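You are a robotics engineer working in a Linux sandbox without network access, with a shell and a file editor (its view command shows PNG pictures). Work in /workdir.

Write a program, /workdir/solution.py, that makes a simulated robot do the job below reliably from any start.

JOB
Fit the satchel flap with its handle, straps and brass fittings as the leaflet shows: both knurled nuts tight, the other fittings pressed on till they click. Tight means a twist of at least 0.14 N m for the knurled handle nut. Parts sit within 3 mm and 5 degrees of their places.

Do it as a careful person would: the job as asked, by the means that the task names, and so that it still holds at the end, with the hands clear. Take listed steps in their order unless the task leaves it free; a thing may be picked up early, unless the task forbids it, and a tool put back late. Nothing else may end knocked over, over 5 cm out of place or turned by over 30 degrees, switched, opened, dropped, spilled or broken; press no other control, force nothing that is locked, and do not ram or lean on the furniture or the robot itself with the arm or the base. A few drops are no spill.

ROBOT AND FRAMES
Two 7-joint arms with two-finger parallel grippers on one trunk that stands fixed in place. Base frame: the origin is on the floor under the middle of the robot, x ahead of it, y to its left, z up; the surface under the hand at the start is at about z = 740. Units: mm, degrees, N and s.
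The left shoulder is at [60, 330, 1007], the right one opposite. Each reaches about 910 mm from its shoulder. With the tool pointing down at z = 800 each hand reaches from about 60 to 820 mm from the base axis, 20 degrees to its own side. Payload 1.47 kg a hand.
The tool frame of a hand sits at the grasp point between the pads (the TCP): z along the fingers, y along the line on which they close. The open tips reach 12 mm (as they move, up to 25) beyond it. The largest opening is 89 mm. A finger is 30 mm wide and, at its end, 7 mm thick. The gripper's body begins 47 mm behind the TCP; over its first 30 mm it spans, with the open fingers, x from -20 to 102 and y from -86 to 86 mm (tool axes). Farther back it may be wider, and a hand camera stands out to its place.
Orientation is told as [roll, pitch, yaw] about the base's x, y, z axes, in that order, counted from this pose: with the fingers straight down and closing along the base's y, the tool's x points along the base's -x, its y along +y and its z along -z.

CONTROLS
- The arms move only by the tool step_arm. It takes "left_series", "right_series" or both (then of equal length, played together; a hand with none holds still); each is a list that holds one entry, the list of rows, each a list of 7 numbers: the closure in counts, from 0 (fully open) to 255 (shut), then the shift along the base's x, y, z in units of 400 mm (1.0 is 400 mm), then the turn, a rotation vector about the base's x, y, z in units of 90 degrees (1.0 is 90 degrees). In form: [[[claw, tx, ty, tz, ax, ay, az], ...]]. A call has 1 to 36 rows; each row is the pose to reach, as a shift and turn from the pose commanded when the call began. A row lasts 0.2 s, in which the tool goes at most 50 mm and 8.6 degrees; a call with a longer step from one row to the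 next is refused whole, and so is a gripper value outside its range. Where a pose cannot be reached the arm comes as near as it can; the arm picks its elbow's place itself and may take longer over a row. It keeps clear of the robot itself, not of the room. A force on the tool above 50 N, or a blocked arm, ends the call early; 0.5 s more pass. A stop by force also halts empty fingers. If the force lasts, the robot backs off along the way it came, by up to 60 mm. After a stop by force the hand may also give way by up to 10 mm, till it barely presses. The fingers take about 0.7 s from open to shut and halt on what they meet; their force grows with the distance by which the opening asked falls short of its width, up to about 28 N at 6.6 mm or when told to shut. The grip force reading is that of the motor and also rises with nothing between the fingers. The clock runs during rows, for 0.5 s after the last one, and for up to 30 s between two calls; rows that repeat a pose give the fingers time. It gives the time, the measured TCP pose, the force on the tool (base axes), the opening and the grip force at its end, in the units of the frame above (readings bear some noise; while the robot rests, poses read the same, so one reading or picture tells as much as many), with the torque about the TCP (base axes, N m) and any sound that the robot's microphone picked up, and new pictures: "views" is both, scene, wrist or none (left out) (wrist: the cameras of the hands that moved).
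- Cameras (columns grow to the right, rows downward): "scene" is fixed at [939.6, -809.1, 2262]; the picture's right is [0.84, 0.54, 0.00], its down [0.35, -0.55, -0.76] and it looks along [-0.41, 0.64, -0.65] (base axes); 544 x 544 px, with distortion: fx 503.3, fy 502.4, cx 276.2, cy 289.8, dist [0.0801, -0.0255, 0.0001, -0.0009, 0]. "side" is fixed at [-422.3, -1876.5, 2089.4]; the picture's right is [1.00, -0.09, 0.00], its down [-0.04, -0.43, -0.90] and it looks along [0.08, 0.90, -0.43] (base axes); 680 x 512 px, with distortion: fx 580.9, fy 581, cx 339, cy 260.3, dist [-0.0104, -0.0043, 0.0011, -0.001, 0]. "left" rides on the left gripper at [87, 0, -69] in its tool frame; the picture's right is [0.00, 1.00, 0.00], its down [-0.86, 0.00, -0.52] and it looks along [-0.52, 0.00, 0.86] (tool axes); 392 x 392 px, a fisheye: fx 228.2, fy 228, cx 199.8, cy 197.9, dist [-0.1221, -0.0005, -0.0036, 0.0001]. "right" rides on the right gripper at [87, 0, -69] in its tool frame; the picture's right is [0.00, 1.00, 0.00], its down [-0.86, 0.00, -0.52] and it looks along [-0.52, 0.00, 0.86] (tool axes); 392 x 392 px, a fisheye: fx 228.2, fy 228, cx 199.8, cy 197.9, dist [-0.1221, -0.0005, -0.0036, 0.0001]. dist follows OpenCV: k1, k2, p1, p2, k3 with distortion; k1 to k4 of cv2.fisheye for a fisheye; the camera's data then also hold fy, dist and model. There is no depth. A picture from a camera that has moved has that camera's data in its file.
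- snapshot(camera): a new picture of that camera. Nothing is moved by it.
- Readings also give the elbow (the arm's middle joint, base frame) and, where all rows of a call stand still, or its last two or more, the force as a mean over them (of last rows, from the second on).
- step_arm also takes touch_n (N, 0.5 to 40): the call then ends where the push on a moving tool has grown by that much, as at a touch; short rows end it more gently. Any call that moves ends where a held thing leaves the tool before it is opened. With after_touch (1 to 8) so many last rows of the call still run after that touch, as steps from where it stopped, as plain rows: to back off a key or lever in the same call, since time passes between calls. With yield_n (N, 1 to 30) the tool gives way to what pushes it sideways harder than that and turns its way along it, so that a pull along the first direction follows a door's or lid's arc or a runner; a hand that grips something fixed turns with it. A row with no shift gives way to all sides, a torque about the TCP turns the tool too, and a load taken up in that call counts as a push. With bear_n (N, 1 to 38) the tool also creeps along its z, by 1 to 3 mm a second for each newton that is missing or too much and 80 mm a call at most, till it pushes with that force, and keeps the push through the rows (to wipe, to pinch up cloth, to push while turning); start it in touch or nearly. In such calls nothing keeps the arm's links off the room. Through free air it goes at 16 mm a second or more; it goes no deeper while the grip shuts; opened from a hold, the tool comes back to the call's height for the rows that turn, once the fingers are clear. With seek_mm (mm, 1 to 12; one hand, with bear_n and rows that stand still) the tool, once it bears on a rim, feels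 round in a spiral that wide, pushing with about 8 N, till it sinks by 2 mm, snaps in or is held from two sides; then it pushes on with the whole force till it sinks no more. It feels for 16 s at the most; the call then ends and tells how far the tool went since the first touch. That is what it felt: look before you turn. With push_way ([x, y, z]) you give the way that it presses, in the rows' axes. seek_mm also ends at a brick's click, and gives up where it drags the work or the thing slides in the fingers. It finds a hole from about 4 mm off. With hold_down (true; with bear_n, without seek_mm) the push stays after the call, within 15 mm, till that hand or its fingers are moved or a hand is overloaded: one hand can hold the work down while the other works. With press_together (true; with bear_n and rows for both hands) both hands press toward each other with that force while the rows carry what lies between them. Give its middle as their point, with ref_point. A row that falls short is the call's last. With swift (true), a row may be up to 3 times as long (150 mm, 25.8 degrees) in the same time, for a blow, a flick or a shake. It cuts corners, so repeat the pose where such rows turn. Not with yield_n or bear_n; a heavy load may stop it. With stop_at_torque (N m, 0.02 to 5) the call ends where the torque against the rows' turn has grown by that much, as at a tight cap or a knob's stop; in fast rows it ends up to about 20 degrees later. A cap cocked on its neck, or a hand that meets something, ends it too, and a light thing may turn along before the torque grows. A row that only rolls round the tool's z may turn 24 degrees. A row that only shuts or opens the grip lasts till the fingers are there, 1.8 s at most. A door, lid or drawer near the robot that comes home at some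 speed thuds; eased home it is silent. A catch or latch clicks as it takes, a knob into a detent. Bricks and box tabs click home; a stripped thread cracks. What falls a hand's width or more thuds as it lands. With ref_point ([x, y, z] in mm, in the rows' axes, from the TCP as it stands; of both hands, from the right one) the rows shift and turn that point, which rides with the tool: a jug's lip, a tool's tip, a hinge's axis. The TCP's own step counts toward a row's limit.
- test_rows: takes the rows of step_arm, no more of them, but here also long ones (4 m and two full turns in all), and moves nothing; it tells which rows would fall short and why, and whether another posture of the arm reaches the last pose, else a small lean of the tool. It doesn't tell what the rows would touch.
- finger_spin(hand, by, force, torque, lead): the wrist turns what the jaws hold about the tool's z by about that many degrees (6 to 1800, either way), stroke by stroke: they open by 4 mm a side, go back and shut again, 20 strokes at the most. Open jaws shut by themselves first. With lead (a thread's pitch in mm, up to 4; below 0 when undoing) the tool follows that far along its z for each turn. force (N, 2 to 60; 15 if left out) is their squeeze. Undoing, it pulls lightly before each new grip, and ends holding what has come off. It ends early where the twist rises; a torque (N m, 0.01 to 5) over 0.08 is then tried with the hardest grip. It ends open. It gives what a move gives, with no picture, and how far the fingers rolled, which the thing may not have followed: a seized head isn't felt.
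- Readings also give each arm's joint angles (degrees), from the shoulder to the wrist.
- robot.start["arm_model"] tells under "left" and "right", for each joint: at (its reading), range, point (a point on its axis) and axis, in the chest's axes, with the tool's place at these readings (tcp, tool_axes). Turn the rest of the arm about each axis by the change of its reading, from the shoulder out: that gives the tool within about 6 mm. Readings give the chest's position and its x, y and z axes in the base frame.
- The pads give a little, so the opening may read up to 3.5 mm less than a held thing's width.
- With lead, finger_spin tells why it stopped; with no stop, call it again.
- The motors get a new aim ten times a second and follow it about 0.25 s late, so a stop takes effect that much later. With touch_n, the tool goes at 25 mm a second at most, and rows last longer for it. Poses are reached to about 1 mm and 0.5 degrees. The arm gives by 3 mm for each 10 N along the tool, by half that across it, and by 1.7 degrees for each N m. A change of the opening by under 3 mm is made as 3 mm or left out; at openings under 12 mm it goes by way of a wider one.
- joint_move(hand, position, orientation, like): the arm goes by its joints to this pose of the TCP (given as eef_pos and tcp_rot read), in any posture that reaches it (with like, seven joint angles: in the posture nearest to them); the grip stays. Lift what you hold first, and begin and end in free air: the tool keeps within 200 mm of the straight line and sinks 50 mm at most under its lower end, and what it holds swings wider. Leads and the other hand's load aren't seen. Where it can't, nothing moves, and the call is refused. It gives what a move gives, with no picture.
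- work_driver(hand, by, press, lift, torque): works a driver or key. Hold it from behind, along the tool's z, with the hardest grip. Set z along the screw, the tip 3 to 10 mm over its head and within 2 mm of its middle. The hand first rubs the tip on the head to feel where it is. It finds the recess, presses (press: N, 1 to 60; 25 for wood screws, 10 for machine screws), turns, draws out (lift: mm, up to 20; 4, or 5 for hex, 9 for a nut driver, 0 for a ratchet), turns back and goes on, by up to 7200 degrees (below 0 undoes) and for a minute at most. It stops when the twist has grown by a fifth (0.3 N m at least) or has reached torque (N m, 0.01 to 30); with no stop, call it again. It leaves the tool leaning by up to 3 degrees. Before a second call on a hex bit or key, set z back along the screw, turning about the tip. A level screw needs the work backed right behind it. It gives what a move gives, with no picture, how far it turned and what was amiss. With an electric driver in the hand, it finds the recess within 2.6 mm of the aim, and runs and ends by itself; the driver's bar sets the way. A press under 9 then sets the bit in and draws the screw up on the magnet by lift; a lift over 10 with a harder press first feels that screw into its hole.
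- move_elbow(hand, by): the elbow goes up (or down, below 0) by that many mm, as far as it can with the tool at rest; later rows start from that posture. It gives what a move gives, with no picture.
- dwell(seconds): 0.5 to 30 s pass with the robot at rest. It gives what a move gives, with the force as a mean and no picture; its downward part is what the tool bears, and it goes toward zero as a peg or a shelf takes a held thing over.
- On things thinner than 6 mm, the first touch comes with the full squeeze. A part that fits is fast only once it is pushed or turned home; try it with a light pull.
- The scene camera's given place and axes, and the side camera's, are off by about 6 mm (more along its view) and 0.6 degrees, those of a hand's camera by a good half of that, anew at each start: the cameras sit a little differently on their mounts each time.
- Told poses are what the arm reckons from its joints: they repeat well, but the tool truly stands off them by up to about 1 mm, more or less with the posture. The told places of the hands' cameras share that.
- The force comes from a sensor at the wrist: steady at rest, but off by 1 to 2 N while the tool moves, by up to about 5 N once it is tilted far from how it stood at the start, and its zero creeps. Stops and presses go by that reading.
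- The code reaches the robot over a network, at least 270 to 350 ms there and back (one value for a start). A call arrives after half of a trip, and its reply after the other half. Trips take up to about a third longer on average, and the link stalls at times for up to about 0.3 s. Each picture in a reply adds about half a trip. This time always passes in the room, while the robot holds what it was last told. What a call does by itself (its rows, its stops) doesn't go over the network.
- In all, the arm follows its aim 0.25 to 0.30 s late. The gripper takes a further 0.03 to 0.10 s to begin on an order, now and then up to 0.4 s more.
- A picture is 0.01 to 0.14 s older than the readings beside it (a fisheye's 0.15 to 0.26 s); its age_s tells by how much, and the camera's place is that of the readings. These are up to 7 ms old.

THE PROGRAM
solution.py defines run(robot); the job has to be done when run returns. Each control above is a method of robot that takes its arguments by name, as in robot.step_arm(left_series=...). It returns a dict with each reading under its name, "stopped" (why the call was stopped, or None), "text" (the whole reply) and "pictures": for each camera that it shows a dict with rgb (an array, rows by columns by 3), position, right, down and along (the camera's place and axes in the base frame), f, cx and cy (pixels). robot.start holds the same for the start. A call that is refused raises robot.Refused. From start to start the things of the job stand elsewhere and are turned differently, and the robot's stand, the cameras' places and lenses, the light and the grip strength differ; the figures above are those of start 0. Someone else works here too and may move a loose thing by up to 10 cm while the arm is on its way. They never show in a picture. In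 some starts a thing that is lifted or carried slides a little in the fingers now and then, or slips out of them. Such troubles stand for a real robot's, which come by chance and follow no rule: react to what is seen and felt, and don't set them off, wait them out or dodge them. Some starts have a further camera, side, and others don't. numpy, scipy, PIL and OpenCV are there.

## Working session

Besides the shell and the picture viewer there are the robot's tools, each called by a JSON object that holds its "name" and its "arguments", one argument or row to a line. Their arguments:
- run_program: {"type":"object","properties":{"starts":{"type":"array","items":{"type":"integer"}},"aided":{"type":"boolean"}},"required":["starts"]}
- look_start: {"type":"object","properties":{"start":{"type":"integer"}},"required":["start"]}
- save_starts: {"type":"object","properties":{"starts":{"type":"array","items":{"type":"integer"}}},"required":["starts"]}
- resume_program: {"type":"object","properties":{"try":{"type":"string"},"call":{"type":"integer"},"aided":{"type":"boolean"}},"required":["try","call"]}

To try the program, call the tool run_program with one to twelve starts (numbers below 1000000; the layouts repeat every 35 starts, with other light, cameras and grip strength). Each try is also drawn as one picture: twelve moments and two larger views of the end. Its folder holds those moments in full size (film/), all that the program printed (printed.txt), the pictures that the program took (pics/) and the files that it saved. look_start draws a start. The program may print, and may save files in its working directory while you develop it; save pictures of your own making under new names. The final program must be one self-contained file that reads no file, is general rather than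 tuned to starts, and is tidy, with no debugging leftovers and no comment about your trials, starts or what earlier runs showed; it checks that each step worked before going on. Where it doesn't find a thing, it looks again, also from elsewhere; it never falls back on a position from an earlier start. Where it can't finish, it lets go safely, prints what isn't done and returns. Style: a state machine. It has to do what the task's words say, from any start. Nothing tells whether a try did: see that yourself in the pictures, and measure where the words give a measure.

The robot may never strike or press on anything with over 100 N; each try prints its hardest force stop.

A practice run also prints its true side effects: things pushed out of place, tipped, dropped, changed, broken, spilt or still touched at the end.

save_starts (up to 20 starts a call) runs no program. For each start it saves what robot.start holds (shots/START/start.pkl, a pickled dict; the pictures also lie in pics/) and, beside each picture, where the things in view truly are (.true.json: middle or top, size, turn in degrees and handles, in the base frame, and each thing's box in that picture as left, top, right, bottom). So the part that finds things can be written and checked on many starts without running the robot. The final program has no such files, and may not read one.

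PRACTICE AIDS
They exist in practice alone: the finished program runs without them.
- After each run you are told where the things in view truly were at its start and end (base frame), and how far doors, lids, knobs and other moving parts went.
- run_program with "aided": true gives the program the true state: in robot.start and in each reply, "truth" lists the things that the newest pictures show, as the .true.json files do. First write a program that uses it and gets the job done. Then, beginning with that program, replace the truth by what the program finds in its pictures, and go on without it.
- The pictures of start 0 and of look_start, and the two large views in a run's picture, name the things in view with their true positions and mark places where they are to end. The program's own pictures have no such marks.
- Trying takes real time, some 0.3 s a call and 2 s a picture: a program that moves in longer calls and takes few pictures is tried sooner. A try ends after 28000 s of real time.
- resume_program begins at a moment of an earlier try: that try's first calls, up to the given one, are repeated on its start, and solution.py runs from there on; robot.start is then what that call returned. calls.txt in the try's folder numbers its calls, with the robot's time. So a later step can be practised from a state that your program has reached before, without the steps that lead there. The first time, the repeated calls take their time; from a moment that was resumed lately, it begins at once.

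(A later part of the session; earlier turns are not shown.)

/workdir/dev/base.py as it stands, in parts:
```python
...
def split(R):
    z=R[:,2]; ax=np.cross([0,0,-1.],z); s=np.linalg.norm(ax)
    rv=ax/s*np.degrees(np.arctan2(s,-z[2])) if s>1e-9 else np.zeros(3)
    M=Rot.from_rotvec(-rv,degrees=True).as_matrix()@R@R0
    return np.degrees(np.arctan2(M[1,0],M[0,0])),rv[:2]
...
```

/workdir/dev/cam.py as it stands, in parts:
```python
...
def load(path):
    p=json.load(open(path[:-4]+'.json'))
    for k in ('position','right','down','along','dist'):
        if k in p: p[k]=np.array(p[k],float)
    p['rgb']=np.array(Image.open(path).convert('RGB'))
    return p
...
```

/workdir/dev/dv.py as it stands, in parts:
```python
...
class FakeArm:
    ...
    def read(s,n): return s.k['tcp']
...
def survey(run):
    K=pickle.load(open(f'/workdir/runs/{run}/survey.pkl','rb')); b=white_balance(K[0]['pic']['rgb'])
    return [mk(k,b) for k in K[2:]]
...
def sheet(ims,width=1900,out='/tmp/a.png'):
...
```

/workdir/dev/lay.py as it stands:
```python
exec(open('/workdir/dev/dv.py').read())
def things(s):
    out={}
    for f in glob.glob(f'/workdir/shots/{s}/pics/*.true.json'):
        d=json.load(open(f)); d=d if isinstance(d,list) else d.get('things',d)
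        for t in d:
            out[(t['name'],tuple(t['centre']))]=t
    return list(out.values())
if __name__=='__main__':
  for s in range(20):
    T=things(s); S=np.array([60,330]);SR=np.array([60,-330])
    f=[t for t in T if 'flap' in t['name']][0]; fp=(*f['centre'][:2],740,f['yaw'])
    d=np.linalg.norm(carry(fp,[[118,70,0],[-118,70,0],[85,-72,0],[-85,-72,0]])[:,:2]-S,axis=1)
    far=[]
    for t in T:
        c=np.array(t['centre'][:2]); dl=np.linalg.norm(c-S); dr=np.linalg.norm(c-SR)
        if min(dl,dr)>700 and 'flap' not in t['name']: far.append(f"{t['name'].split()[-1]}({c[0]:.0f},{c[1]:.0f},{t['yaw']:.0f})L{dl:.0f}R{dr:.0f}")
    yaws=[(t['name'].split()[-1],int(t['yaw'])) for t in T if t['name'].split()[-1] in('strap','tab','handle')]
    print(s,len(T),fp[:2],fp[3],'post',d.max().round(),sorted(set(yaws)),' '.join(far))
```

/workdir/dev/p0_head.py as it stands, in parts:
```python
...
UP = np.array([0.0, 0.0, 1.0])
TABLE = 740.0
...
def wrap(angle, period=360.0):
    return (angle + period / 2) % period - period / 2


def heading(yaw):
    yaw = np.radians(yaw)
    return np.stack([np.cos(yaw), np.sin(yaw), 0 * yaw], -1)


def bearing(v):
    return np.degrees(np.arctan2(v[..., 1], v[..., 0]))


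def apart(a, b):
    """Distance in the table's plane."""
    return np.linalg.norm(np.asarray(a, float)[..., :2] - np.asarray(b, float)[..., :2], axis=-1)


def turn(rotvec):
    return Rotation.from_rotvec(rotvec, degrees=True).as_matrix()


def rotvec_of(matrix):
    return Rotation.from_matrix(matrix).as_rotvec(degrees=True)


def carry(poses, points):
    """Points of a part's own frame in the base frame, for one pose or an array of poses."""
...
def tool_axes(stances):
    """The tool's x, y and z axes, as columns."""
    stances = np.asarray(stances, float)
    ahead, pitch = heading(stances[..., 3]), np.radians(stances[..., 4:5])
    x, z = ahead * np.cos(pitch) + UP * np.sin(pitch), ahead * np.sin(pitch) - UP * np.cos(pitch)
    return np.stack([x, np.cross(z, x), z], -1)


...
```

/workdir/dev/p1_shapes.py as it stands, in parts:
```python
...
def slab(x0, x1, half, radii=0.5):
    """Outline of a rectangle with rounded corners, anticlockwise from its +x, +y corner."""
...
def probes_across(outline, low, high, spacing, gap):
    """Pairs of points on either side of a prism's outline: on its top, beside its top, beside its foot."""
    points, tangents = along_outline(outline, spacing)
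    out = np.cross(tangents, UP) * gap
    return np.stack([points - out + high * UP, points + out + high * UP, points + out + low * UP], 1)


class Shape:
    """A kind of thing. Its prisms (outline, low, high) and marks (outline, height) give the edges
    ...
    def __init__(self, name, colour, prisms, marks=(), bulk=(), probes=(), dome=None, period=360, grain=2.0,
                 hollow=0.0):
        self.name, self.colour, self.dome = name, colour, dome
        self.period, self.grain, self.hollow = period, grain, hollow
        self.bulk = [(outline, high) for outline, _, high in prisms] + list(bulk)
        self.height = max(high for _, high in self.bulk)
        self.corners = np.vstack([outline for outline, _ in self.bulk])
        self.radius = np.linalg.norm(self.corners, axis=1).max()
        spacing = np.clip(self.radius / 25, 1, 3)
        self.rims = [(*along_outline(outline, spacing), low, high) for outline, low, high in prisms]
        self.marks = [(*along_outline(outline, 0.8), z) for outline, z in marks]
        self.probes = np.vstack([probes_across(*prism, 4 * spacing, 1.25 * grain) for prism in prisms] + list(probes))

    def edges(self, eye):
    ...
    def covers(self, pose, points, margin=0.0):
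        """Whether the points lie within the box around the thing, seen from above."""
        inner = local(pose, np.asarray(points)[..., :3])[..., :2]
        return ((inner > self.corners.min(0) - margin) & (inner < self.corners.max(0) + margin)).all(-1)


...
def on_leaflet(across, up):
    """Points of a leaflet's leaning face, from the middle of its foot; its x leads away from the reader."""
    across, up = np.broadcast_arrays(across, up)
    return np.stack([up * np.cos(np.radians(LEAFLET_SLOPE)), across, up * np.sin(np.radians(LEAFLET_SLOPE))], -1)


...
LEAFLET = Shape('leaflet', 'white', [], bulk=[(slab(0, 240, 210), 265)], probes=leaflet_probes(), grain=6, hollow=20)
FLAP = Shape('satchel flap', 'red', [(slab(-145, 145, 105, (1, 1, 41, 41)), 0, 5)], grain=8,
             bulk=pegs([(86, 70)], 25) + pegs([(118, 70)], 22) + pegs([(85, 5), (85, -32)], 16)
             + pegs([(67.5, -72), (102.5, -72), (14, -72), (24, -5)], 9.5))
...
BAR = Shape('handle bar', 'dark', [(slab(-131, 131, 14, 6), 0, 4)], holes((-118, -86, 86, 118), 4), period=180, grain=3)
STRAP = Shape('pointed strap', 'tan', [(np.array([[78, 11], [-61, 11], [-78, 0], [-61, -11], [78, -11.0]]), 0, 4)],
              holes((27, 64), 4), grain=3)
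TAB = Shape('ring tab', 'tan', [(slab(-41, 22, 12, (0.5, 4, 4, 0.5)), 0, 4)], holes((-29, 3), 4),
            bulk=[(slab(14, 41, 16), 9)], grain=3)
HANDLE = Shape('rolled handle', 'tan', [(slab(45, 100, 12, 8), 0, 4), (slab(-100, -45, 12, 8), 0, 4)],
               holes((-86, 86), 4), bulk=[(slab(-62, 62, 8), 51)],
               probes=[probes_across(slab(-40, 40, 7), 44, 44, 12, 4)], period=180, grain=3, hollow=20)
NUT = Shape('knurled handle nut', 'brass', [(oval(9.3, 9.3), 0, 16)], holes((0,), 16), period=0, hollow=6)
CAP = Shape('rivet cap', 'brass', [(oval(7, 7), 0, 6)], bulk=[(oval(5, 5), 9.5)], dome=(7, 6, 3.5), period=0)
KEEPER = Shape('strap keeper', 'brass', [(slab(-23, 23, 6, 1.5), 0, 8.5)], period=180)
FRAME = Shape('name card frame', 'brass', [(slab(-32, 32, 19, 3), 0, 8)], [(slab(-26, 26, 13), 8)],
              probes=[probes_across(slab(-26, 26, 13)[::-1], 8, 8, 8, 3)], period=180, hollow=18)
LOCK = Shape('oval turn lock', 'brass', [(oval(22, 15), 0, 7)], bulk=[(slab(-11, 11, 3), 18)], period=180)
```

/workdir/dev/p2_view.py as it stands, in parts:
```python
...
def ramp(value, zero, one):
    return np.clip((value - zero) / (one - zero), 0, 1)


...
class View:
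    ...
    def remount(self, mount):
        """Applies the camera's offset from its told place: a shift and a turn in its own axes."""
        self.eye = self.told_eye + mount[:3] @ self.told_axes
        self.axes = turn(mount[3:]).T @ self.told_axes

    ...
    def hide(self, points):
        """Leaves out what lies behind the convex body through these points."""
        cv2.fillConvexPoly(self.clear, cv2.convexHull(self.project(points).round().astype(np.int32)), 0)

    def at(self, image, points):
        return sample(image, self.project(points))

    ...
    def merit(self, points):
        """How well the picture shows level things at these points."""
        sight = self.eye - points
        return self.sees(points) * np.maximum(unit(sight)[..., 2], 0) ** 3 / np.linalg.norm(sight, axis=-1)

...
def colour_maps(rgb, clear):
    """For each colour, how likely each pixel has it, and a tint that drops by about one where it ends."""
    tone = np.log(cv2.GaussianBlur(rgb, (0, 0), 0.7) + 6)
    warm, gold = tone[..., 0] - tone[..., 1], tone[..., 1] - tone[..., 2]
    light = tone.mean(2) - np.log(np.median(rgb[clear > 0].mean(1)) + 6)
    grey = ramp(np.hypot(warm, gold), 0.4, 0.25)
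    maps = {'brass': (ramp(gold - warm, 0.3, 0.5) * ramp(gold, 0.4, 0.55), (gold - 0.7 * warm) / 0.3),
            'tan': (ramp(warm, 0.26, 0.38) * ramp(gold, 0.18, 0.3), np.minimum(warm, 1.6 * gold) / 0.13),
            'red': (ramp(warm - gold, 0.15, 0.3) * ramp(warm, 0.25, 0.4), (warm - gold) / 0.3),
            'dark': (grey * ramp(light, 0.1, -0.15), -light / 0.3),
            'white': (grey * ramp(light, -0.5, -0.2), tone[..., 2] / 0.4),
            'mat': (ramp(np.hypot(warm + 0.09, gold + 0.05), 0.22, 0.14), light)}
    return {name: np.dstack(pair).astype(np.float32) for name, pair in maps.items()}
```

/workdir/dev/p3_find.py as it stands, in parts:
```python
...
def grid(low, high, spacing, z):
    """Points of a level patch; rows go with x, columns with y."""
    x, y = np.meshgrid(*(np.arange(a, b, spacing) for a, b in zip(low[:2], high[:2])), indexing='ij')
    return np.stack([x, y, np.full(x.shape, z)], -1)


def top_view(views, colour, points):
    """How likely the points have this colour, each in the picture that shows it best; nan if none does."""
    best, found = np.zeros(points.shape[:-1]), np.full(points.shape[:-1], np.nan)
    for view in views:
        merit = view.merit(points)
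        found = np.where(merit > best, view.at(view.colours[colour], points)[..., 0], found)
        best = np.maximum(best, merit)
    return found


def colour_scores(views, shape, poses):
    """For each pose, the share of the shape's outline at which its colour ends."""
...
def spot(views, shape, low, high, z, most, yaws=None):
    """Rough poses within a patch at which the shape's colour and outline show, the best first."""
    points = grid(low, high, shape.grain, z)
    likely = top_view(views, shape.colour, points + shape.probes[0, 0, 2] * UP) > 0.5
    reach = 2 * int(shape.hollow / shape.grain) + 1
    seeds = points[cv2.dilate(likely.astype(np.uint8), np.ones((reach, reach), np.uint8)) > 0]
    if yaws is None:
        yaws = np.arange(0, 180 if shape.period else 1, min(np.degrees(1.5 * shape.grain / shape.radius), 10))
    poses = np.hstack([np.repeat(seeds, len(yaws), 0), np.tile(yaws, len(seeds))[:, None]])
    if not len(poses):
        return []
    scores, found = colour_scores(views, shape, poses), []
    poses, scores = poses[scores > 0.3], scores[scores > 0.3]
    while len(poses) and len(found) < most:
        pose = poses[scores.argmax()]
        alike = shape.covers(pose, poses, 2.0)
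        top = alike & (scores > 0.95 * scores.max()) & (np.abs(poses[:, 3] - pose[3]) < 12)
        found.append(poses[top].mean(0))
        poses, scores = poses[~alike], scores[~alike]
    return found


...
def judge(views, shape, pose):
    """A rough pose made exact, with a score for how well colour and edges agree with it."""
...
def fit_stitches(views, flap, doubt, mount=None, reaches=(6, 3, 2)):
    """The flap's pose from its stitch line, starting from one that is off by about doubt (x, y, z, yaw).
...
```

```bash
cd /workdir; cat > dev/kin.py <<'E'
exec(open('/workdir/dev/dv.py').read())
M=pickle.load(open('/workdir/shots/18/start.pkl','rb'))['arm_model']['left']
def fk(q,M=M):
    R=np.eye(3);t=np.zeros(3);P=[];A=[]
    for k in range(7):
        p=np.array(M['point'][k]);a=np.array(M['axis'][k])
        P.append(R@p+t);A.append(R@a)
        r=turn(a*(q[k]-M['at'][k])); t=R@(p-r@p)+t; R=R@r
    c=np.array([0,0,1007.])
    return R@M['tcp']+t+c,R@np.array(M['tool_axes']).T,np.array(P)+c,np.array(A)
def track(q,stances,w=np.ones(7)):
    q=np.array(q,float);Q=[]
    for s in stances:
        for it in range(4):
            p,R,P,A=fk(q); J=np.vstack([np.cross(A,p-P).T/1000,A.T])
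            e=np.r_[(s[:3]-p)/1000,np.radians(rotvec_of(tool_axes(s)@R.T))]
            q=q+np.degrees(w*(J.T@np.linalg.solve((J*w)@J.T+1e-6*np.eye(6),e)))
        Q.append(q)
    return np.array(Q)
def side(q):
    p,R,P,A=fk(q); c=P[3]+A[3]*105
    return c+np.array([0,35*np.sqrt(1-A[3][1]**2),0])
if __name__=='__main__':
    log=pickle.load(open(sorted(glob.glob('/workdir/runs/*/log.pkl'))[-1],'rb'))
    for a,b in zip([log[0]]+log,log):
        q=track(a[2],np.linspace(a[1],b[1],30))[-1] if not b[0] else b[2]
        print(b[0].ljust(5),b[1].round(),b[2].round(),b[3].round(),'side',side(b[2]).round()[:2],'pred',(q-b[2]).round()[:3])
E
python3 dev/kin.py
```

```text
start [ 493.  205.  987. -180.   -0.] [ 100.  -22.  -75.  117.  -23.   70. -146.] [ 127.  417. 1284.] side [170. 524.] pred [0. 0. 0.]
up    [ 493.  205.  987. -180.   -0.] [  84.  -10.  -65.  118.  -10.   67. -156.] [ 104.  365. 1299.] side [140. 476.] pred [0. 0. 0.]
jm    [ 480.  300. 1000.    0.    0.] [  8. -10.  -4. 123.  -1.  68.   5.] [  59.  333. 1305.] side [ 67. 441.] pred [0. 0. 0.]
      [499. 300. 900.  -0.  -0.] [  8.  -0.  -4. 129.   0.  52.   3.] [ 110.  327. 1300.] side [117. 434.] pred [ 0. -0. -0.]
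      [640. 560. 840. -10.  -0.] [-16.  38.  -7.  86.   5.  57. -35.] [ 269.  398. 1208.] side [230. 509.] pred [ 3.  0. -3.]
      [640. 560. 790. -10.  -0.] [-17.  42.  -6.  88.   6.  51. -35.] [ 282.  403. 1191.] side [244. 513.] pred [ 0. -0. -0.]
      [700. 231. 800. -90.  -0.] [ -0.  46.  13.  79. -11.  57. -75.] [ 307.  319. 1173.] side [322. 430.] pred [ 0. -0. -0.]
      [700. 230. 800.  90.  -0.] [ 23.  47. -20.  79.  18.  57.  89.] [ 296.  249. 1170.] side [312. 359.] pred [ 1.  0. -1.]
      [700.  20. 840. -29.   0.] [25. 62.  3. 42. -3. 75. -2.] [ 316.  208. 1097.] side [362. 318.] pred [ 0. -0. -0.]
      [700. 120. 800. -90.  -0.] [ 10.  52.  13.  68. -12.  61. -66.] [ 316.  272. 1147.] side [349. 383.] pred [ 0.  0. -0.]
      [470.   8. 850.  80.   0.] [ 52.  18. -15. 115.   6.  48. 114.] [ 157.  228. 1269.] side [221. 332.] pred [-1. -0.  1.]
      [700. 230. 850.  90.  -0.] [ 22.  43. -19.  76.  15.  63.  91.] [ 287.  257. 1186.] side [300. 368.] pred [ 1. -0. -1.]
      [400. -52. 840. -48.   0.] [ 40.  17.   9. 118.  -4.  45.   3.] [ 160.  236. 1271.] side [238. 332.] pred [-1.  0.  1.]
      [700. 301. 819. 130.   0.] [ 21.  45. -26.  80.  21.  59. 121.] [ 293.  264. 1179.] side [297. 375.] pred [ 1.  0. -1.]
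      [ 520. -177.  840.  -48.   -0.] [42. 52. 10. 61. -9. 68.  4.] [ 249.  147. 1146.] side [327. 242.] pred [-1.  0.  1.]
      [ 700.  150.  820. -140.   -0.] [   0.   50.   24.   71.  -20.   63. -114.] [ 315.  307. 1158.] side [343. 417.] pred [ 0. -0. -0.]
      [439. 300. 840.  90.   0.] [  9.  -5.  -5. 146.  -1.  39.  95.] [  88.  330. 1303.] side [ 96. 437.] pred [ 1.  0. -1.]
      [440. 300. 841. -90.  -0.] [ 16.  -5. -12. 146.  -2.  39. -84.] [  88.  333. 1303.] side [ 96. 441.] pred [ 2.  0. -2.]
      [500. 300. 900.   0.   0.] [ 13.  -1.  -9. 130.  -0.  51.   4.] [ 109.  327. 1301.] side [116. 434.] pred [ 1. -0. -1.]
      [760. -50. 851. -28.  30.] [28. 56.  0. 64. -2. 30.  2.] [ 299.  201. 1129.] side [349. 310.] pred [-2.  0.  2.]
      [500.   2. 850. -36.  30.] [ 36.  13.   0. 136.  -5.   1.   6.] [ 156.  261. 1280.] side [218. 367.] pred [ 1.  0. -1.]
      [500. 301. 900.   0.   0.] [ 18.  -1. -14. 130.  -0.  51.   4.] [ 108.  328. 1301.] side [115. 435.] pred [ 2.  0. -2.]
jm    [ 480.  300. 1000.   -0.    0.] [-53. -18.  51. 122.  15.  70.  -8.] [  58.  260. 1296.] side [ 53. 370.] pred [0. 0. 0.]
      [500. 300. 900.  -0.  -0.] [-55.  -1.  59. 129.   1.  52.   3.] [ 110.  324. 1300.] side [117. 431.] pred [-2. -0.  2.]
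      [640. 560. 839. -10.  -0.] [-51.  45.  40.  85. -31.  62. -14.] [ 234.  491. 1187.] side [202. 598.] pred [ 1. -0. -1.]
      [640. 560. 790. -10.  -0.] [-50.  48.  38.  86. -33.  57. -13.] [ 245.  497. 1170.] side [209. 603.] pred [-0.  0.  1.]
      [700. 231. 800. -90.   0.] [-24.  58.  50.  76. -45.  66. -59.] [ 320.  399. 1134.] side [333. 501.] pred [-0.  0.  1.]
      [700. 231. 800.  90.   0.] [ -6.  47.  21.  78. -18.  58. 109.] [ 309.  337. 1169.] side [325. 448.] pred [-0. -0. -0.]
      [699.  20. 839. -29.   0.] [ 12.  66.  37.  42. -34.  79.   7.] [ 331.  237. 1086.] side [374. 338.] pred [-1.  0.  2.]
      [700. 120. 800. -90.  -0.] [ -8.  62.  47.  66. -44.  69. -53.] [ 337.  332. 1116.] side [363. 432.] pred [ 1. -0. -1.]
      [470.   9. 850.  80.   0.] [  8.  21.  32. 114. -15.  49. 129.] [ 200.  281. 1265.] side [265. 384.] pred [ 1. -0. -1.]
      [700. 231. 850.  90.  -0.] [ -5.  44.  21.  76. -16.  64. 107.] [ 299.  334. 1185.] side [316. 444.] pred [-0. -0.  0.]
      [400. -52. 840. -48.   0.] [ -4.  30.  58. 116. -33.  52.  23.] [ 234.  299. 1247.] side [306. 389.] pred [ 1. -1. -1.]
      [700. 300. 820. 130.  -0.] [ -8.  43.  14.  81. -11.  58. 139.] [ 297.  349. 1186.] side [302. 458.] pred [ 0. -0. -0.]
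      [ 520. -177.  840.  -48.   -0.] [ 25.  60.  44.  59. -39.  74.  16.] [ 290.  180. 1122.] side [356. 263.] pred [-1.  1.  2.]
      [ 699.  150.  821. -140.   -0.] [ -16.   62.   56.   68.  -50.   74. -102.] [ 334.  362. 1118.] side [358. 456.] pred [-0. -0.  0.]
      [440. 300. 840.  90.  -0.] [-40.  -6.  44. 145.   7.  40.  89.] [  87.  305. 1302.] side [ 95. 413.] pred [-1. -0.  1.]
      [440. 300. 840. -90.   0.] [-22.  -5.  27. 145.   4.  40. -89.] [  88.  316. 1303.] side [ 97. 423.] pred [-4. -0.  4.]
      [500. 300. 900.   0.   0.] [-24.  -1.  28. 130.   0.  51.   4.] [ 108.  325. 1301.] side [115. 432.] pred [-2.  0.  2.]
      [760. -50. 851. -28.  30.] [ 14.  59.  24.  62. -32.  34.  17.] [ 321.  241. 1119.] side [367. 348.] pred [-1.  0.  2.]
      [500.   1. 850. -36.  30.] [  9.  15.  23. 133. -43.   4.  36.] [ 179.  291. 1277.] side [233. 399.] pred [ 1. -0. -0.]
      [499. 300. 900.  -0.   0.] [-24.  -1.  28. 130.   1.  51.   3.] [ 108.  325. 1301.] side [115. 432.] pred [-2. -0.  2.]
```

```bash
cd /workdir; cat > /tmp/k.py <<'E'
exec(open('/workdir/dev/kin.py').read().split("if __name__")[0])
for s in range(20):
    d=pickle.load(open(f'/workdir/shots/{s}/start.pkl','rb')); q=np.array(d['left_joint angles']); p=np.array(d['left_eef_pos'])
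    b=bearing(p-(60,330,0)); f=b+wrap(180-b)
    hub=np.r_[np.array([60,330,1030])+500*heading(b),f,0]
    Q=track(q,np.linspace(np.r_[p,f,0],hub,12))
    q2=track([10,2,-10,105,0,75,0],[np.array([560,330,1030,0,0.])]*3)[-1]
    Q2=np.linspace(Q[-1],q2,20)
    S=np.array([side(x) for x in Q]); S2=np.array([side(x) for x in Q2])
    print(s,side(q).round()[:2],S[S[:,1].argmax()].round()[:2],S[-1].round()[:2],Q[-1].round()[:3],S2[S2[:,1].argmax()].round()[:2])
print(q2)
E
python3 /tmp/k.py
cat > /tmp/t.py <<'E'
exec(open('/workdir/dev/dv.py').read())
from lay import things
for s in (1,7,9,10,11):
    V=survey(f'017_start{s}'); t=time.time(); T=things(s); f=[t for t in T if 'flap' in t['name']][0]
    F=spot(V[:1],FLAP,(200,-200),(1000,700),TABLE,3); sc,fp=judge(V[:1],FLAP,F[0]); t1=time.time()
    fp2,m,n=fit_stitches(V[-4:],fp,(8,8,1,2),np.zeros(6),(10,6,3,2)); t2=time.time()
    print(s,round(t1-t,1),round(t2-t1,1),f['centre'],f['yaw'],fp2,m,n)
    for v in V[-4:]:
        p,_,n=fit_stitches([v],fp2,(3,3,.3,1)); print('     ',p-fp2,n)
E
python3 /tmp/t.py
```

```text
0 [ 48. 336.] [100. 521.] [100. 521.] [-86.  14.  77.] [100. 521.]
1 [ 36. 543.] [ 36. 543.] [128. 413.] [ 53.   7. -57.] [133. 432.]
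2 [ 83. 474.] [ 83. 474.] [164. 408.] [ 39.   4. -17.] [133. 432.]
3 [ 60. 492.] [ 60. 492.] [135. 419.] [ 40.   5. -39.] [133. 432.]
4 [ 45. 499.] [ 45. 498.] [157. 413.] [ 37.   4. -21.] [133. 432.]
5 [ 62. 574.] [ 62. 574.] [142. 398.] [ 66.   7. -58.] [133. 432.]
6 [ 82. 475.] [ 82. 474.] [164. 408.] [ 38.   4. -17.] [133. 432.]
7 [ 62. 488.] [ 62. 488.] [160. 411.] [ 37.   4. -19.] [133. 432.]
8 [102. 460.] [102. 460.] [168. 405.] [ 39.   4. -15.] [133. 432.]
9 [ 70. 483.] [ 70. 483.] [162. 410.] [ 38.   4. -19.] [133. 432.]
10 [-65. 258.] [105. 332.] [122. 331.] [-98. -23.  94.] [118. 436.]
11 [-14. 281.] [ 93. 405.] [120. 386.] [-116.  -15.  102.] [107. 440.]
12 [ 93. 460.] [ 93. 459.] [160. 412.] [ 34.   4. -16.] [133. 432.]
13 [ 58. 497.] [ 58. 497.] [135. 417.] [ 43.   5. -42.] [133. 432.]
14 [ 63. 488.] [ 63. 488.] [160. 411.] [ 38.   4. -20.] [133. 432.]
15 [102. 448.] [102. 448.] [151. 419.] [ 29.   4. -18.] [133. 432.]
16 [ 22. 510.] [ 21. 510.] [152. 416.] [ 35.   4. -23.] [133. 432.]
17 [ 42. 500.] [ 42. 500.] [156. 413.] [ 36.   4. -21.] [133. 432.]
18 [170. 524.] [170. 524.] [207. 497.] [124. -20. -96.] [182. 499.]
19 [108. 570.] [108. 570.] [173. 500.] [ 116.  -16. -100.] [173. 500.]
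[  9.77   4.16 -10.16 101.72   0.76  74.19  -0.57]
1 0.9 0.3 [648.0, 294.0, 753.0] -91.0 [648.9  293.87 740.61 269.19] [-1.83  0.54 -7.94  0.05  0.37  0.06] 623
      [ 0.03  0.03 -0.07  0.04] 117
      [0.01 0.05 0.06 0.03] 164
      [-0.   -0.08 -0.01 -0.03] 186
      [-0.04  0.04 -0.02 -0.03] 156
7 0.8 0.3 [590.0, 276.0, 753.0] 90.0 [589.25 276.21 741.99  90.55] [ 1.37 -0.71 -7.5  -0.15  0.07 -0.29] 599
      [0.01 0.01 0.02 0.03] 132
      [0.01 0.1  0.18 0.03] 154
      [ 0.   -0.07 -0.14 -0.02] 183
      [-0.1  -0.01  0.09 -0.09] 132
9 0.9 0.3 [414.0, 229.0, 753.0] -84.0 [415.28 227.81 740.65 276.48] [-0.97  0.53  9.36 -0.63  0.49 -0.12] 554
      [-0.   -0.02  0.12  0.08] 142
      [-0.02  0.17  0.08  0.06] 131
      [ 0.05  0.01 -0.34 -0.07] 138
      [-0.08 -0.11  0.26 -0.11] 149
10 0.9 0.3 [579.0, 222.0, 753.0] -90.0 [580.05 222.3  740.87 270.08] [ 1.81  0.36  2.05  0.02 -0.48  0.09] 669
      [ 0.01 -0.04  0.03  0.04] 177
      [ 0.1  -0.1   0.06 -0.01] 169
      [-0.17 -0.18 -0.11 -0.04] 184
      [-0.01  0.4  -0.08 -0.05] 140
11 0.9 0.3 [713.0, 347.0, 753.0] -91.0 [712.61 346.96 741.09 269.14] [ 2.3   0.14 -4.71 -0.08  0.41 -0.8 ] 545
      [ 0.02 -0.02  0.08  0.08] 96
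      [0.12 0.24 0.42 0.03] 145
      [-0.02 -0.33 -0.18 -0.06] 162
      [-0.13  0.2  -0.11 -0.11] 145
```

```bash
cd /workdir; cat > /tmp/k.py <<'E'
exec(open('/workdir/dev/kin.py').read().split("if __name__")[0])
for s in range(20):
    d=pickle.load(open(f'/workdir/shots/{s}/start.pkl','rb')); q=np.array(d['left_joint angles']); p=np.array(d['left_eef_pos'])
    out=[]
    for hub,q0 in (([560,330,1030,0,0.],[10,2,-10,105,0,75,0]),([560,230,1030,-11,0.],[21,2,-10,105,0,75,0]),([540,170,1030,-18,0.],[28,2,-10,105,0,75,0])):
        q2=track(q0,[np.array(hub)]*3)[-1]
        S2=np.array([side(x) for x in np.linspace(q,q2,20)]); out+=[S2[S2[:,1].argmax()].round()[:2],S2[5].round()[:2]]
    print(s,side(q).round()[:2],*out)
print(q2)
E
python3 /tmp/k.py
```

```text
0 [ 48. 336.] [ 92. 441.] [ 30. 382.] [117. 434.] [ 33. 385.] [111. 432.] [ 34. 384.]
1 [ 36. 543.] [ 36. 543.] [ 44. 499.] [ 36. 543.] [ 54. 499.] [ 36. 543.] [ 59. 501.]
2 [ 83. 474.] [ 83. 474.] [ 92. 455.] [ 83. 474.] [100. 454.] [ 83. 474.] [103. 454.]
3 [ 60. 492.] [ 60. 492.] [ 72. 466.] [ 60. 492.] [ 81. 465.] [ 60. 492.] [ 84. 466.]
4 [ 45. 499.] [ 45. 499.] [ 61. 471.] [ 45. 499.] [ 70. 471.] [ 45. 499.] [ 73. 472.]
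5 [ 62. 574.] [ 62. 574.] [ 52. 522.] [ 62. 574.] [ 63. 521.] [ 62. 574.] [ 68. 523.]
6 [ 82. 475.] [ 82. 475.] [ 91. 456.] [ 82. 475.] [ 99. 454.] [ 82. 475.] [101. 455.]
7 [ 62. 488.] [ 62. 488.] [ 74. 464.] [ 62. 488.] [ 83. 464.] [ 62. 488.] [ 86. 465.]
8 [102. 460.] [102. 460.] [107. 447.] [102. 460.] [114. 445.] [102. 460.] [116. 444.]
9 [ 70. 483.] [ 70. 483.] [ 81. 462.] [ 70. 483.] [ 89. 460.] [ 70. 483.] [ 92. 461.]
10 [-65. 258.] [ 86. 439.] [-54. 344.] [ 94. 435.] [-52. 350.] [ 83. 436.] [-52. 352.]
11 [-14. 281.] [ 92. 441.] [-20. 355.] [102. 434.] [-18. 360.] [ 93. 434.] [-18. 361.]
12 [ 93. 460.] [ 93. 460.] [101. 447.] [ 93. 460.] [108. 445.] [ 93. 460.] [111. 445.]
13 [ 58. 497.] [ 58. 497.] [ 70. 470.] [ 58. 497.] [ 78. 469.] [ 58. 497.] [ 82. 470.]
14 [ 63. 488.] [ 63. 488.] [ 75. 464.] [ 63. 488.] [ 84. 464.] [ 63. 488.] [ 87. 464.]
15 [102. 448.] [102. 448.] [109. 440.] [102. 448.] [116. 438.] [102. 448.] [119. 438.]
16 [ 22. 510.] [ 22. 510.] [ 43. 479.] [ 22. 510.] [ 52. 480.] [ 22. 510.] [ 56. 482.]
17 [ 42. 500.] [ 42. 500.] [ 59. 472.] [ 42. 500.] [ 68. 472.] [ 42. 500.] [ 71. 474.]
18 [170. 524.] [170. 524.] [125. 499.] [170. 524.] [133. 494.] [170. 524.] [138. 494.]
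19 [108. 570.] [108. 570.] [ 80. 523.] [108. 570.] [ 90. 520.] [108. 570.] [ 96. 521.]
[ 27.94   5.34 -10.   100.29   0.96  74.45  -0.27]
```

```bash
cd /workdir; cat > /tmp/t.py <<'E'
exec(open('/workdir/dev/dv.py').read())
from lay import things
def prep(s):
    V=survey(f'017_start{s}')
    F=spot(V[:1],FLAP,(200,-200),(1000,700),TABLE,3); sc,fp=judge(V[:1],FLAP,F[0])
    fp,m,n=fit_stitches(V[-4:],fp,(8,8,1,2),np.zeros(6),(10,6,3,2))
    for v in V: v.remount(m)
    return V,fp
if __name__=='__main__':
  ims=[]
  for s in (1,7,9,10,11):
    V,fp=prep(s)
    P=grid(fp[:2]+(-340,-700),fp[:2]+(360,480),1.3,748.)
    best=np.zeros(P.shape[:2]); im=np.zeros(P.shape[:2]+(3,))
    for v in V[:9]:
        m=v.merit(P); im=np.where((m>best)[...,None],v.at(v.rgb,P),im); best=np.maximum(best,m)
    ims.append(np.clip(im[::-1,::-1]*1.3,0,255).astype(np.uint8))
  sheet(ims)
E
cp /tmp/t.py dev/prep.py; python3 /tmp/t.py
```

```text
(no output)
```

View /tmp/a.png

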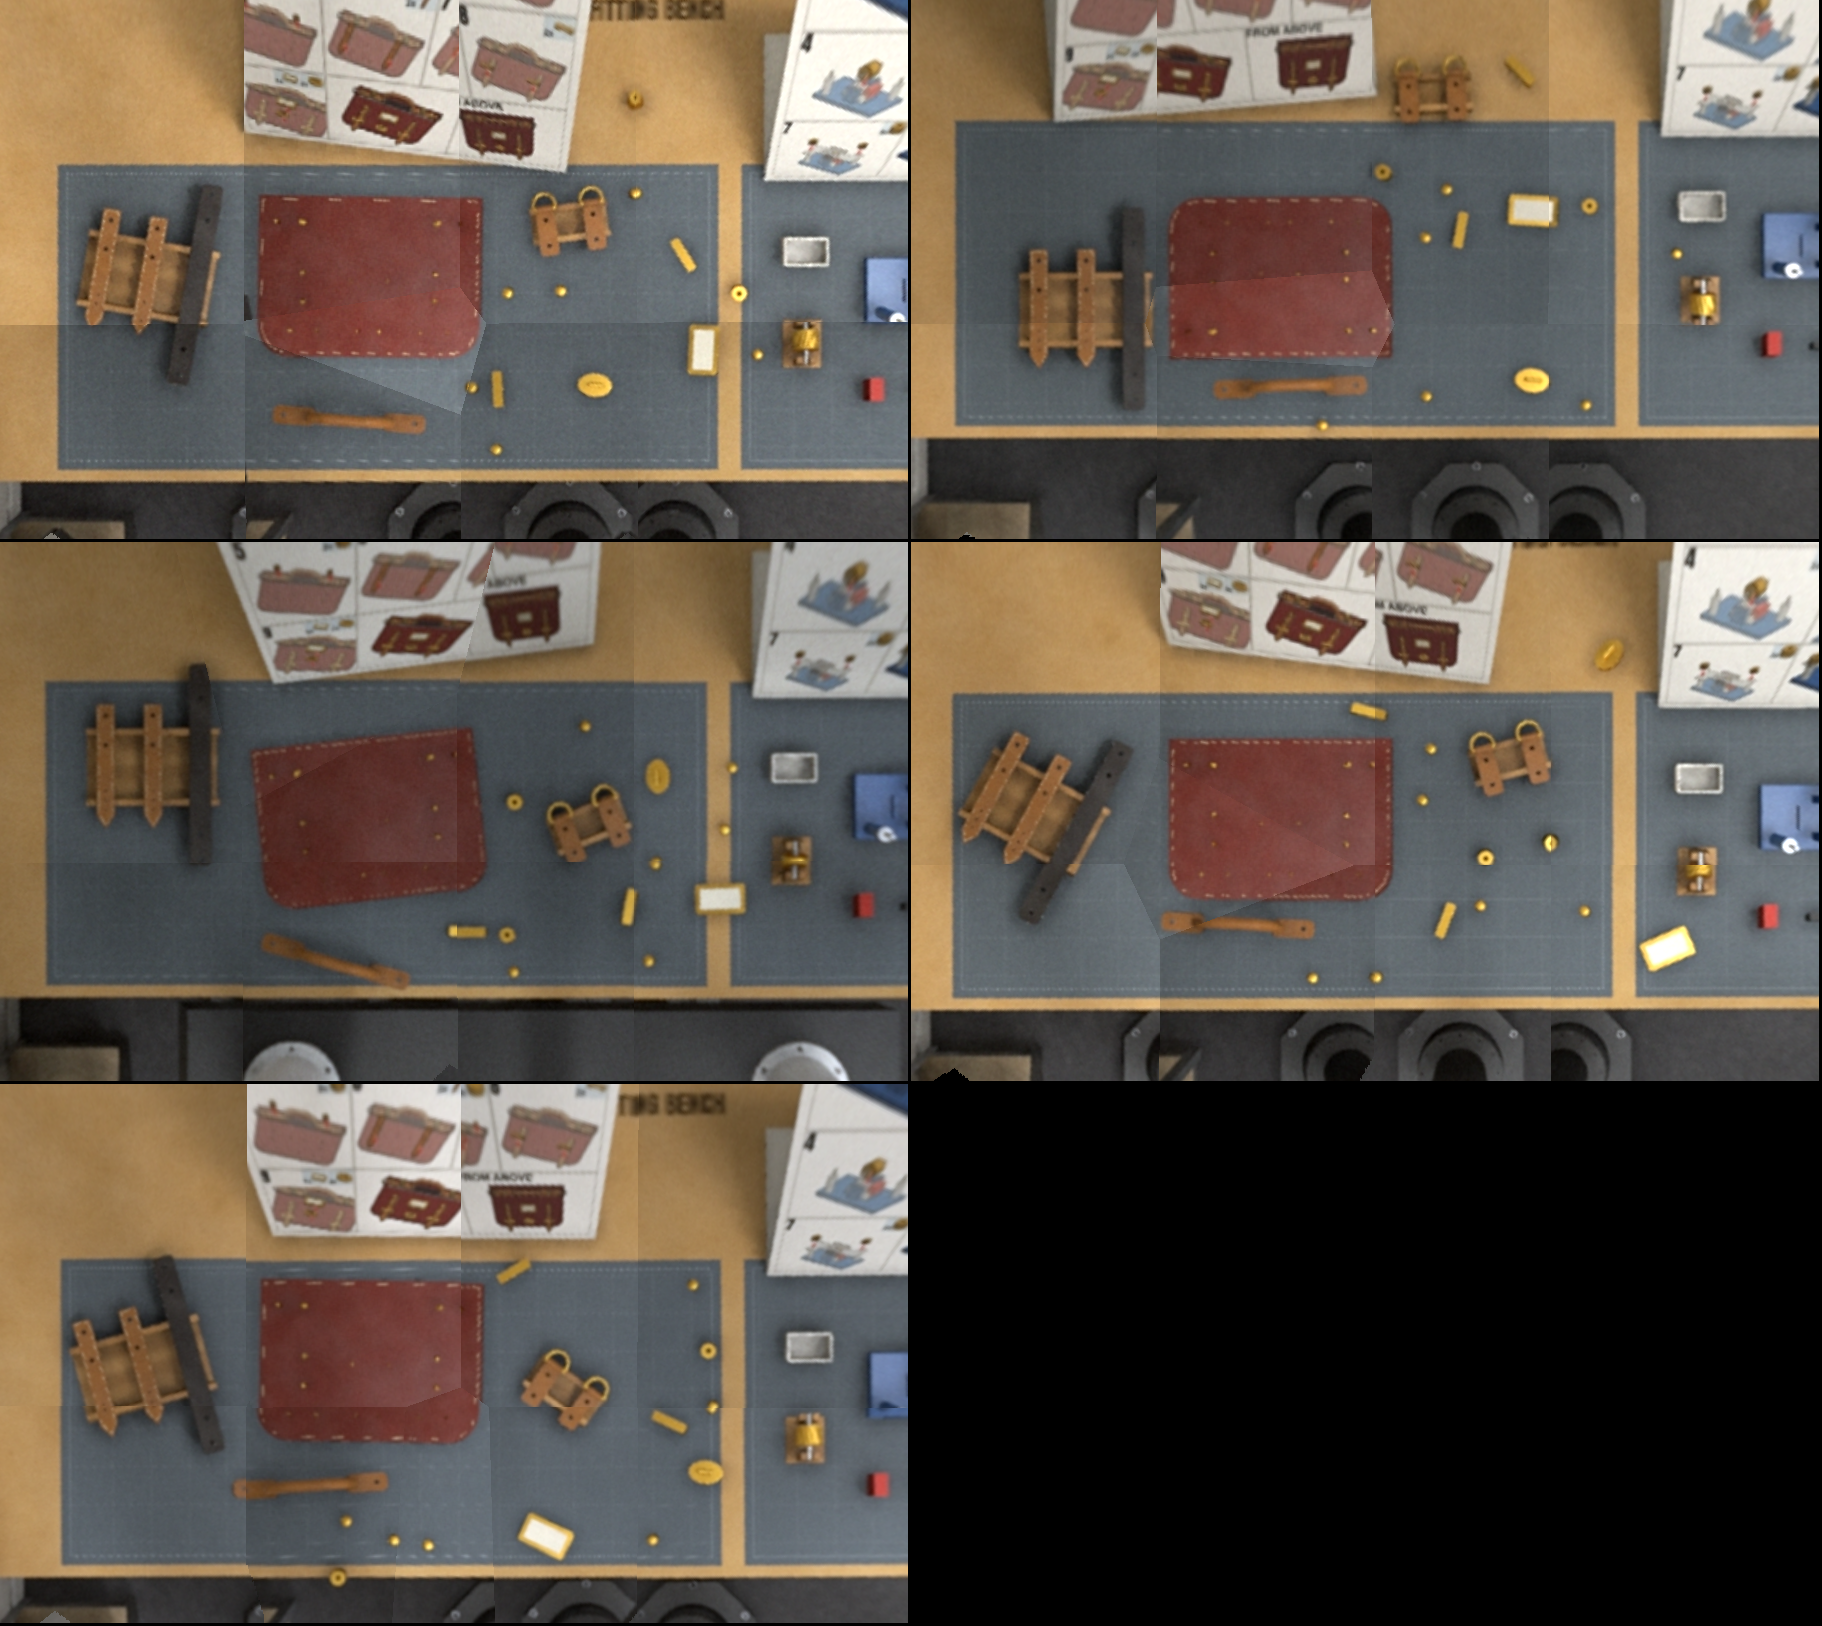

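```bash
cd /workdir; python3 - <<'E'
import re
p='dev/p3_find.py'; s=open(p).read()
s=s.replace('''    """How likely the points have this colour, each in the picture that shows it best; nan if none does."""
    best, found = np.zeros(points.shape[:-1]), np.full(points.shape[:-1], np.nan)
    for view in views:
        merit = view.merit(points)
        found = np.where(merit > best, view.at(view.colours[colour], points)[..., 0], found)
''','''    """A colour's map at the points, each from the picture that shows it best; zero where none does."""
    best, found = np.zeros(points.shape[:-1]), np.zeros(points.shape[:-1] + (2,), np.float32)
    for view in views:
        merit = view.merit(points)
        found = np.where((merit > best)[..., None], view.at(view.colours[colour], points), found)
''')
s=s.replace('''    likely = top_view(views, shape.colour, points + shape.probes[0, 0, 2] * UP) > 0.5
    reach = 2 * int(shape.hollow / shape.grain) + 1
    seeds = points[cv2.dilate(likely.astype(np.uint8), np.ones((reach, reach), np.uint8)) > 0]
''','''    likely, tint = cv2.split(top_view(views, shape.colour, points + shape.probes[0, 0, 2] * UP))
    breadth = np.ptp(shape.corners, axis=0).min()
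    stands_out = cv2.morphologyEx(tint, cv2.MORPH_TOPHAT, disc((breadth / 2 + 8) / shape.grain)) > 0.4
    seeds = points[cv2.dilate(np.uint8((likely > 0.5) & stands_out), disc(shape.hollow / shape.grain)) > 0]
''')
s=s.replace('''def top_view(''','''def disc(radius):
    return cv2.getStructuringElement(cv2.MORPH_ELLIPSE, (2 * int(radius) + 1,) * 2)


def top_view(''')
s=s.replace("alike = shape.covers(pose, poses, 2.0)","alike = shape.covers(pose, poses, shape.grain) | (apart(pose, poses) < 0.3 * shape.radius)")
open(p,'w').write(s)
p='dev/p2_view.py'; s=open(p).read()
s=s.replace("""            'mat': (""","""            'card': (grey * ramp(light, 0.0, 0.25), -gold / 0.3),
            'mat': (""")
open(p,'w').write(s)
p='dev/p1_shapes.py'; s=open(p).read()
s=s.replace("""FRAME = Shape('name card frame', 'brass', [(slab(-32, 32, 19, 3), 0, 8)], [(slab(-26, 26, 13), 8)],
              probes=[probes_across(slab(-26, 26, 13)[::-1], 8, 8, 8, 3)], period=180, hollow=18)""",
"""FRAME = Shape('name card frame', 'card', [(slab(-32, 32, 19, 3), 0, 8)], [(slab(-26, 26, 13), 8)],
              probes=[probes_across(slab(-26, 26, 13), 8, 8, 5, 3)], period=180)""")
s=s.replace("""        self.probes = np.vstack([probes_across(*prism, 4 * spacing, 1.25 * grain) for prism in prisms] + list(probes))
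""","""        self.probes = np.vstack(probes or [probes_across(*prism, 4 * spacing, 1.25 * grain) for prism in prisms])
""")
s=s.replace("probes=[probes_across(slab(-40, 40, 7), 44, 44, 12, 4)], period=180, grain=3, hollow=20)","period=180, grain=3, hollow=20)")
open(p,'w').write(s)
E
cat > /tmp/t.py <<'E'
exec(open('/workdir/dev/prep.py').read().split("if __name__")[0])
for s in (1,7,9,10,11):
    V,fp=prep(s); T=things(s); t=time.time(); V=V[:9]
    Ls=spot(V,LEAFLET,fp[:2]+(60,-1000),fp[:2]+(320,200),TABLE,4,np.arange(-20,21,2.)); t2=time.time()
    print(s,round(t2-t,1),fp,[(f.round(),colour_scores(V,LEAFLET,f[None]).round(2)) for f in Ls])
    for v in V:
        for l in Ls[:2]: v.hide(carry(l,on_leaflet(*np.meshgrid(np.linspace(-210,210,9),np.linspace(0,304,7))).reshape(-1,3)))
    for sh,z,most in ((BAR,754,3),(STRAP,754,6),(TAB,754,8),(HANDLE,740,3),(FRAME,740,3),(LOCK,740,3),(KEEPER,740,6),(NUT,740,10),(CAP,740,30)):
        t=time.time(); C=spot(V,sh,fp[:2]+(-340,-620),fp[:2]+(340,480),z,most); t1=time.time(); J=sorted([judge(V,sh,c) for c in C],key=lambda j:-j[0])
        def tag(p):
            d=[(apart(p,t['centre']),t['name'].split()[-1]) for t in T]; d=min(d); return f'{d[1]}{d[0]:.0f}' if d[0]<(12 if sh is not CAP else 30) else f'({p[0]:.0f},{p[1]:.0f})'
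        print(f'  {sh.name[-6:]} {t1-t:.1f} {time.time()-t1:.1f}',' '.join(f'{tag(p)}:{a:.2f}' for a,p in J if a>(.3 if sh is CAP else 0)))
E
python3 /tmp/t.py
```

```text
1 4.7 [648.9  293.87 740.61 269.19] [(array([ 775., -433.,  740.,    0.]), array([0.98])), (array([813., 246., 740.,  -7.]), array([0.94])), (array([ 775., -670.,  740.,   -2.]), array([0.66])), (array([ 769., -547.,  740.,   -3.]), array([0.48]))]
  le bar 12.7 0.4 bar1:0.36 (371,-33):0.32 (371,-176):0.31
   strap 0.7 0.5 strap1:0.28 strap3:0.24 (467,341):0.23 (732,66):0.17 (461,260):0.16
  ng tab 0.4 0.7 tab2:0.41 tab2:0.37 (470,374):0.26 (460,264):0.20 (683,575):0.19 (694,635):0.17 (670,648):0.14 handle4:0.14
  handle 5.5 0.1 handle2:0.34
   frame 0.7 0.1 frame2:0.58
  n lock 0.6 0.1 lock2:0.56 (562,-276):0.31
  keeper 0.6 0.3 keeper2:0.56 keeper2:0.55 (557,-266):0.29 lock2:0.25 lock9:0.21 (564,-275):0.15
  le nut 0.3 0.1 nut2:0.56 nut2:0.46 (505,-12):0.29 (567,-264):0.27 (488,125):0.26 (517,127):0.26 (666,-123):0.25 (558,-284):0.24 (505,14):0.19 (577,-269):0.14
  et cap 0.2 0.1 cap2:0.50 nut5:0.49 cap2:0.48 (631,44):0.47 cap2:0.46 (628,114):0.45 keeper17:0.44 nut2:0.40 (758,-52):0.39 keeper19:0.39 keeper16:0.38 keeper17:0.36 keeper4:0.35 (563,-287):0.31 (563,-287):0.31 (566,-267):0.31 keeper5:0.30
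7 4.7 [589.25 276.21 741.99  90.55] [(array([ 775., -433.,  740.,    0.]), array([0.98])), (array([811., 360., 740.,   5.]), array([0.93])), (array([ 771., -668.,  740.,   -3.]), array([0.65])), (array([ 769., -544.,  740.,   -2.]), array([0.56]))]
  le bar 12.4 0.4 bar1:0.26 (365,13):0.24 (365,143):0.23
   strap 0.9 0.2 strap0:0.24 (442,282):0.19
  ng tab 0.5 0.5 tab1:0.31 tab1:0.30 (445,317):0.21 (583,590):0.16 (517,599):0.12
  handle 5.5 0.1 handle1:0.29
   frame 0.8 0.1 (676,-53):0.56
  n lock 0.5 0.2 lock0:0.55 (562,-272):0.26 keeper4:0.16
  keeper 0.5 0.3 keeper1:0.53 keeper1:0.37 (563,-265):0.27 lock3:0.24 lock9:0.18 (561,-274):0.16
  le nut 0.2 0.1 nut0:0.54 nut1:0.50 (558,-280):0.31 (559,-267):0.26 (451,-65):0.23 lock12:0.22 (847,-46):0.21 (635,44):0.19 (665,39):0.17 (864,-24):0.16
  et cap 0.2 0.1 nut0:0.55 nut3:0.49 cap1:0.46 cap1:0.43 (703,60):0.43 cap1:0.42 (641,86):0.42 keeper18:0.41 cap0:0.41 keeper17:0.36 keeper17:0.34 keeper2:0.32
9 4.5 [415.28 227.81 740.65 276.48] [(array([ 577., -482.,  740.,   -1.]), array([0.99])), (array([619., 144., 740.,   7.]), array([0.95])), (array([ 571., -595.,  740.,    0.]), array([0.71])), (array([ 565., -718.,  740.,   -4.]), array([0.56]))]
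  le bar 10.5 0.3 bar2:0.28 (170,374):0.27 (577,524):0.17
   strap 0.6 0.1 (235,287):0.22 strap2:0.20
  ng tab 0.3 0.5 tab1:0.27 tab2:0.27 (211,220):0.20 (250,341):0.20 handle8:0.15 (511,578):0.14
  handle 4.7 0.0 handle2:0.27
   frame 0.6 0.1 (311,-229):0.53
  n lock 0.5 0.2 (471,-148):0.53 (360,-327):0.27 keeper4:0.17
  keeper 0.5 0.3 keeper2:0.52 keeper2:0.50 (358,-317):0.26 (471,-151):0.25 (471,-150):0.24 (362,-325):0.16
  le nut 0.2 0.1 nut2:0.56 nut2:0.51 (285,-108):0.28 (458,-145):0.26 (358,-333):0.25 (485,-147):0.25 (314,-112):0.24 (358,-319):0.23 (268,114):0.21 (269,85):0.21
  et cap 0.3 0.1 nut6:0.50 nut5:0.49 cap2:0.43 cap1:0.42 cap2:0.42 (537,-54):0.42 keeper15:0.41 cap1:0.41 cap2:0.40 keeper15:0.37 keeper19:0.36 keeper19:0.34 keeper7:0.33
10 4.2 [580.05 222.3  740.87 270.08] [(array([ 726., -482.,  740.,    0.]), array([0.98])), (array([784., 160., 740.,  -7.]), array([0.95])), (array([ 747., -731.,  740.,    0.]), array([0.14])), (array([766.,  53., 740.,  -8.]), array([0.5]))]
  le bar 11.6 0.4 (320,-74):0.35 bar1:0.34 (319,85):0.33
   strap 0.8 0.2 strap1:0.27 strap4:0.20 (441,296):0.19
  ng tab 0.4 0.5 tab2:0.35 tab3:0.34 (442,221):0.20 (445,332):0.20 (622,525):0.19 (597,617):0.12 (649,589):0.12
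  handle 5.0 0.1 handle1:0.33
   frame 0.6 0.1 frame2:0.58
  n lock 0.5 0.1 lock2:0.41 (514,-324):0.27
  keeper 0.5 0.3 keeper2:0.57 keeper2:0.52 (512,-314):0.29 lock5:0.23 lock8:0.21 (513,-323):0.16
  le nut 0.2 0.1 nut2:0.60 nut2:0.59 (514,-331):0.29 (462,2):0.28 lock12:0.27 (507,-315):0.27 (716,94):0.25 (723,121):0.23 lock6:0.20 lock4:0.19
  et cap 0.2 0.1 nut1:0.58 nut3:0.57 (604,36):0.48 cap1:0.48 (467,-38):0.47 cap1:0.47 (671,26):0.46 keeper18:0.44 cap2:0.44 keeper16:0.42 keeper17:0.40 keeper15:0.38 keeper11:0.36 keeper4:0.33
11 4.7 [712.61 346.96 741.09 269.14] [(array([ 827., -383.,  740.,    0.]), array([0.98])), (array([878., 265., 740.,   0.]), array([0.92])), (array([ 827., -614.,  740.,   -2.]), array([0.6])), (array([ 821., -497.,  740.,   -2.]), array([0.5]))]
  le bar 11.5 0.3 bar1:0.32 (419,662):0.31 (419,399):0.27
   strap 0.9 0.2 strap1:0.20 (548,436):0.20
  ng tab 0.5 0.5 tab1:0.33 tab2:0.29 (552,365):0.22 (546,470):0.18 (722,711):0.17
  handle 5.1 0.0 handle0:0.32
   frame 0.7 0.1 (485,117):0.54
  n lock 0.5 0.1 lock1:0.52 (612,-229):0.25
  keeper 0.5 0.2 keeper0:0.50 keeper2:0.45 lock6:0.21 (611,-220):0.20 lock7:0.18
  le nut 0.2 0.1 nut2:0.53 nut1:0.48 (613,-219):0.28 lock11:0.25 (626,-58):0.25 (822,171):0.25 (836,147):0.24 (612,-236):0.22 (638,-32):0.21 (565,-106):0.19
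  et cap 0.2 0.1 nut3:0.50 cap2:0.42 keeper14:0.41 keeper17:0.41 (653,-99):0.41 cap2:0.41 cap2:0.40 (811,-75):0.39 cap1:0.39 nut7:0.36 keeper17:0.35 keeper17:0.33 (612,-218):0.33 keeper3:0.32 keeper6:0.32 lock15:0.31
```

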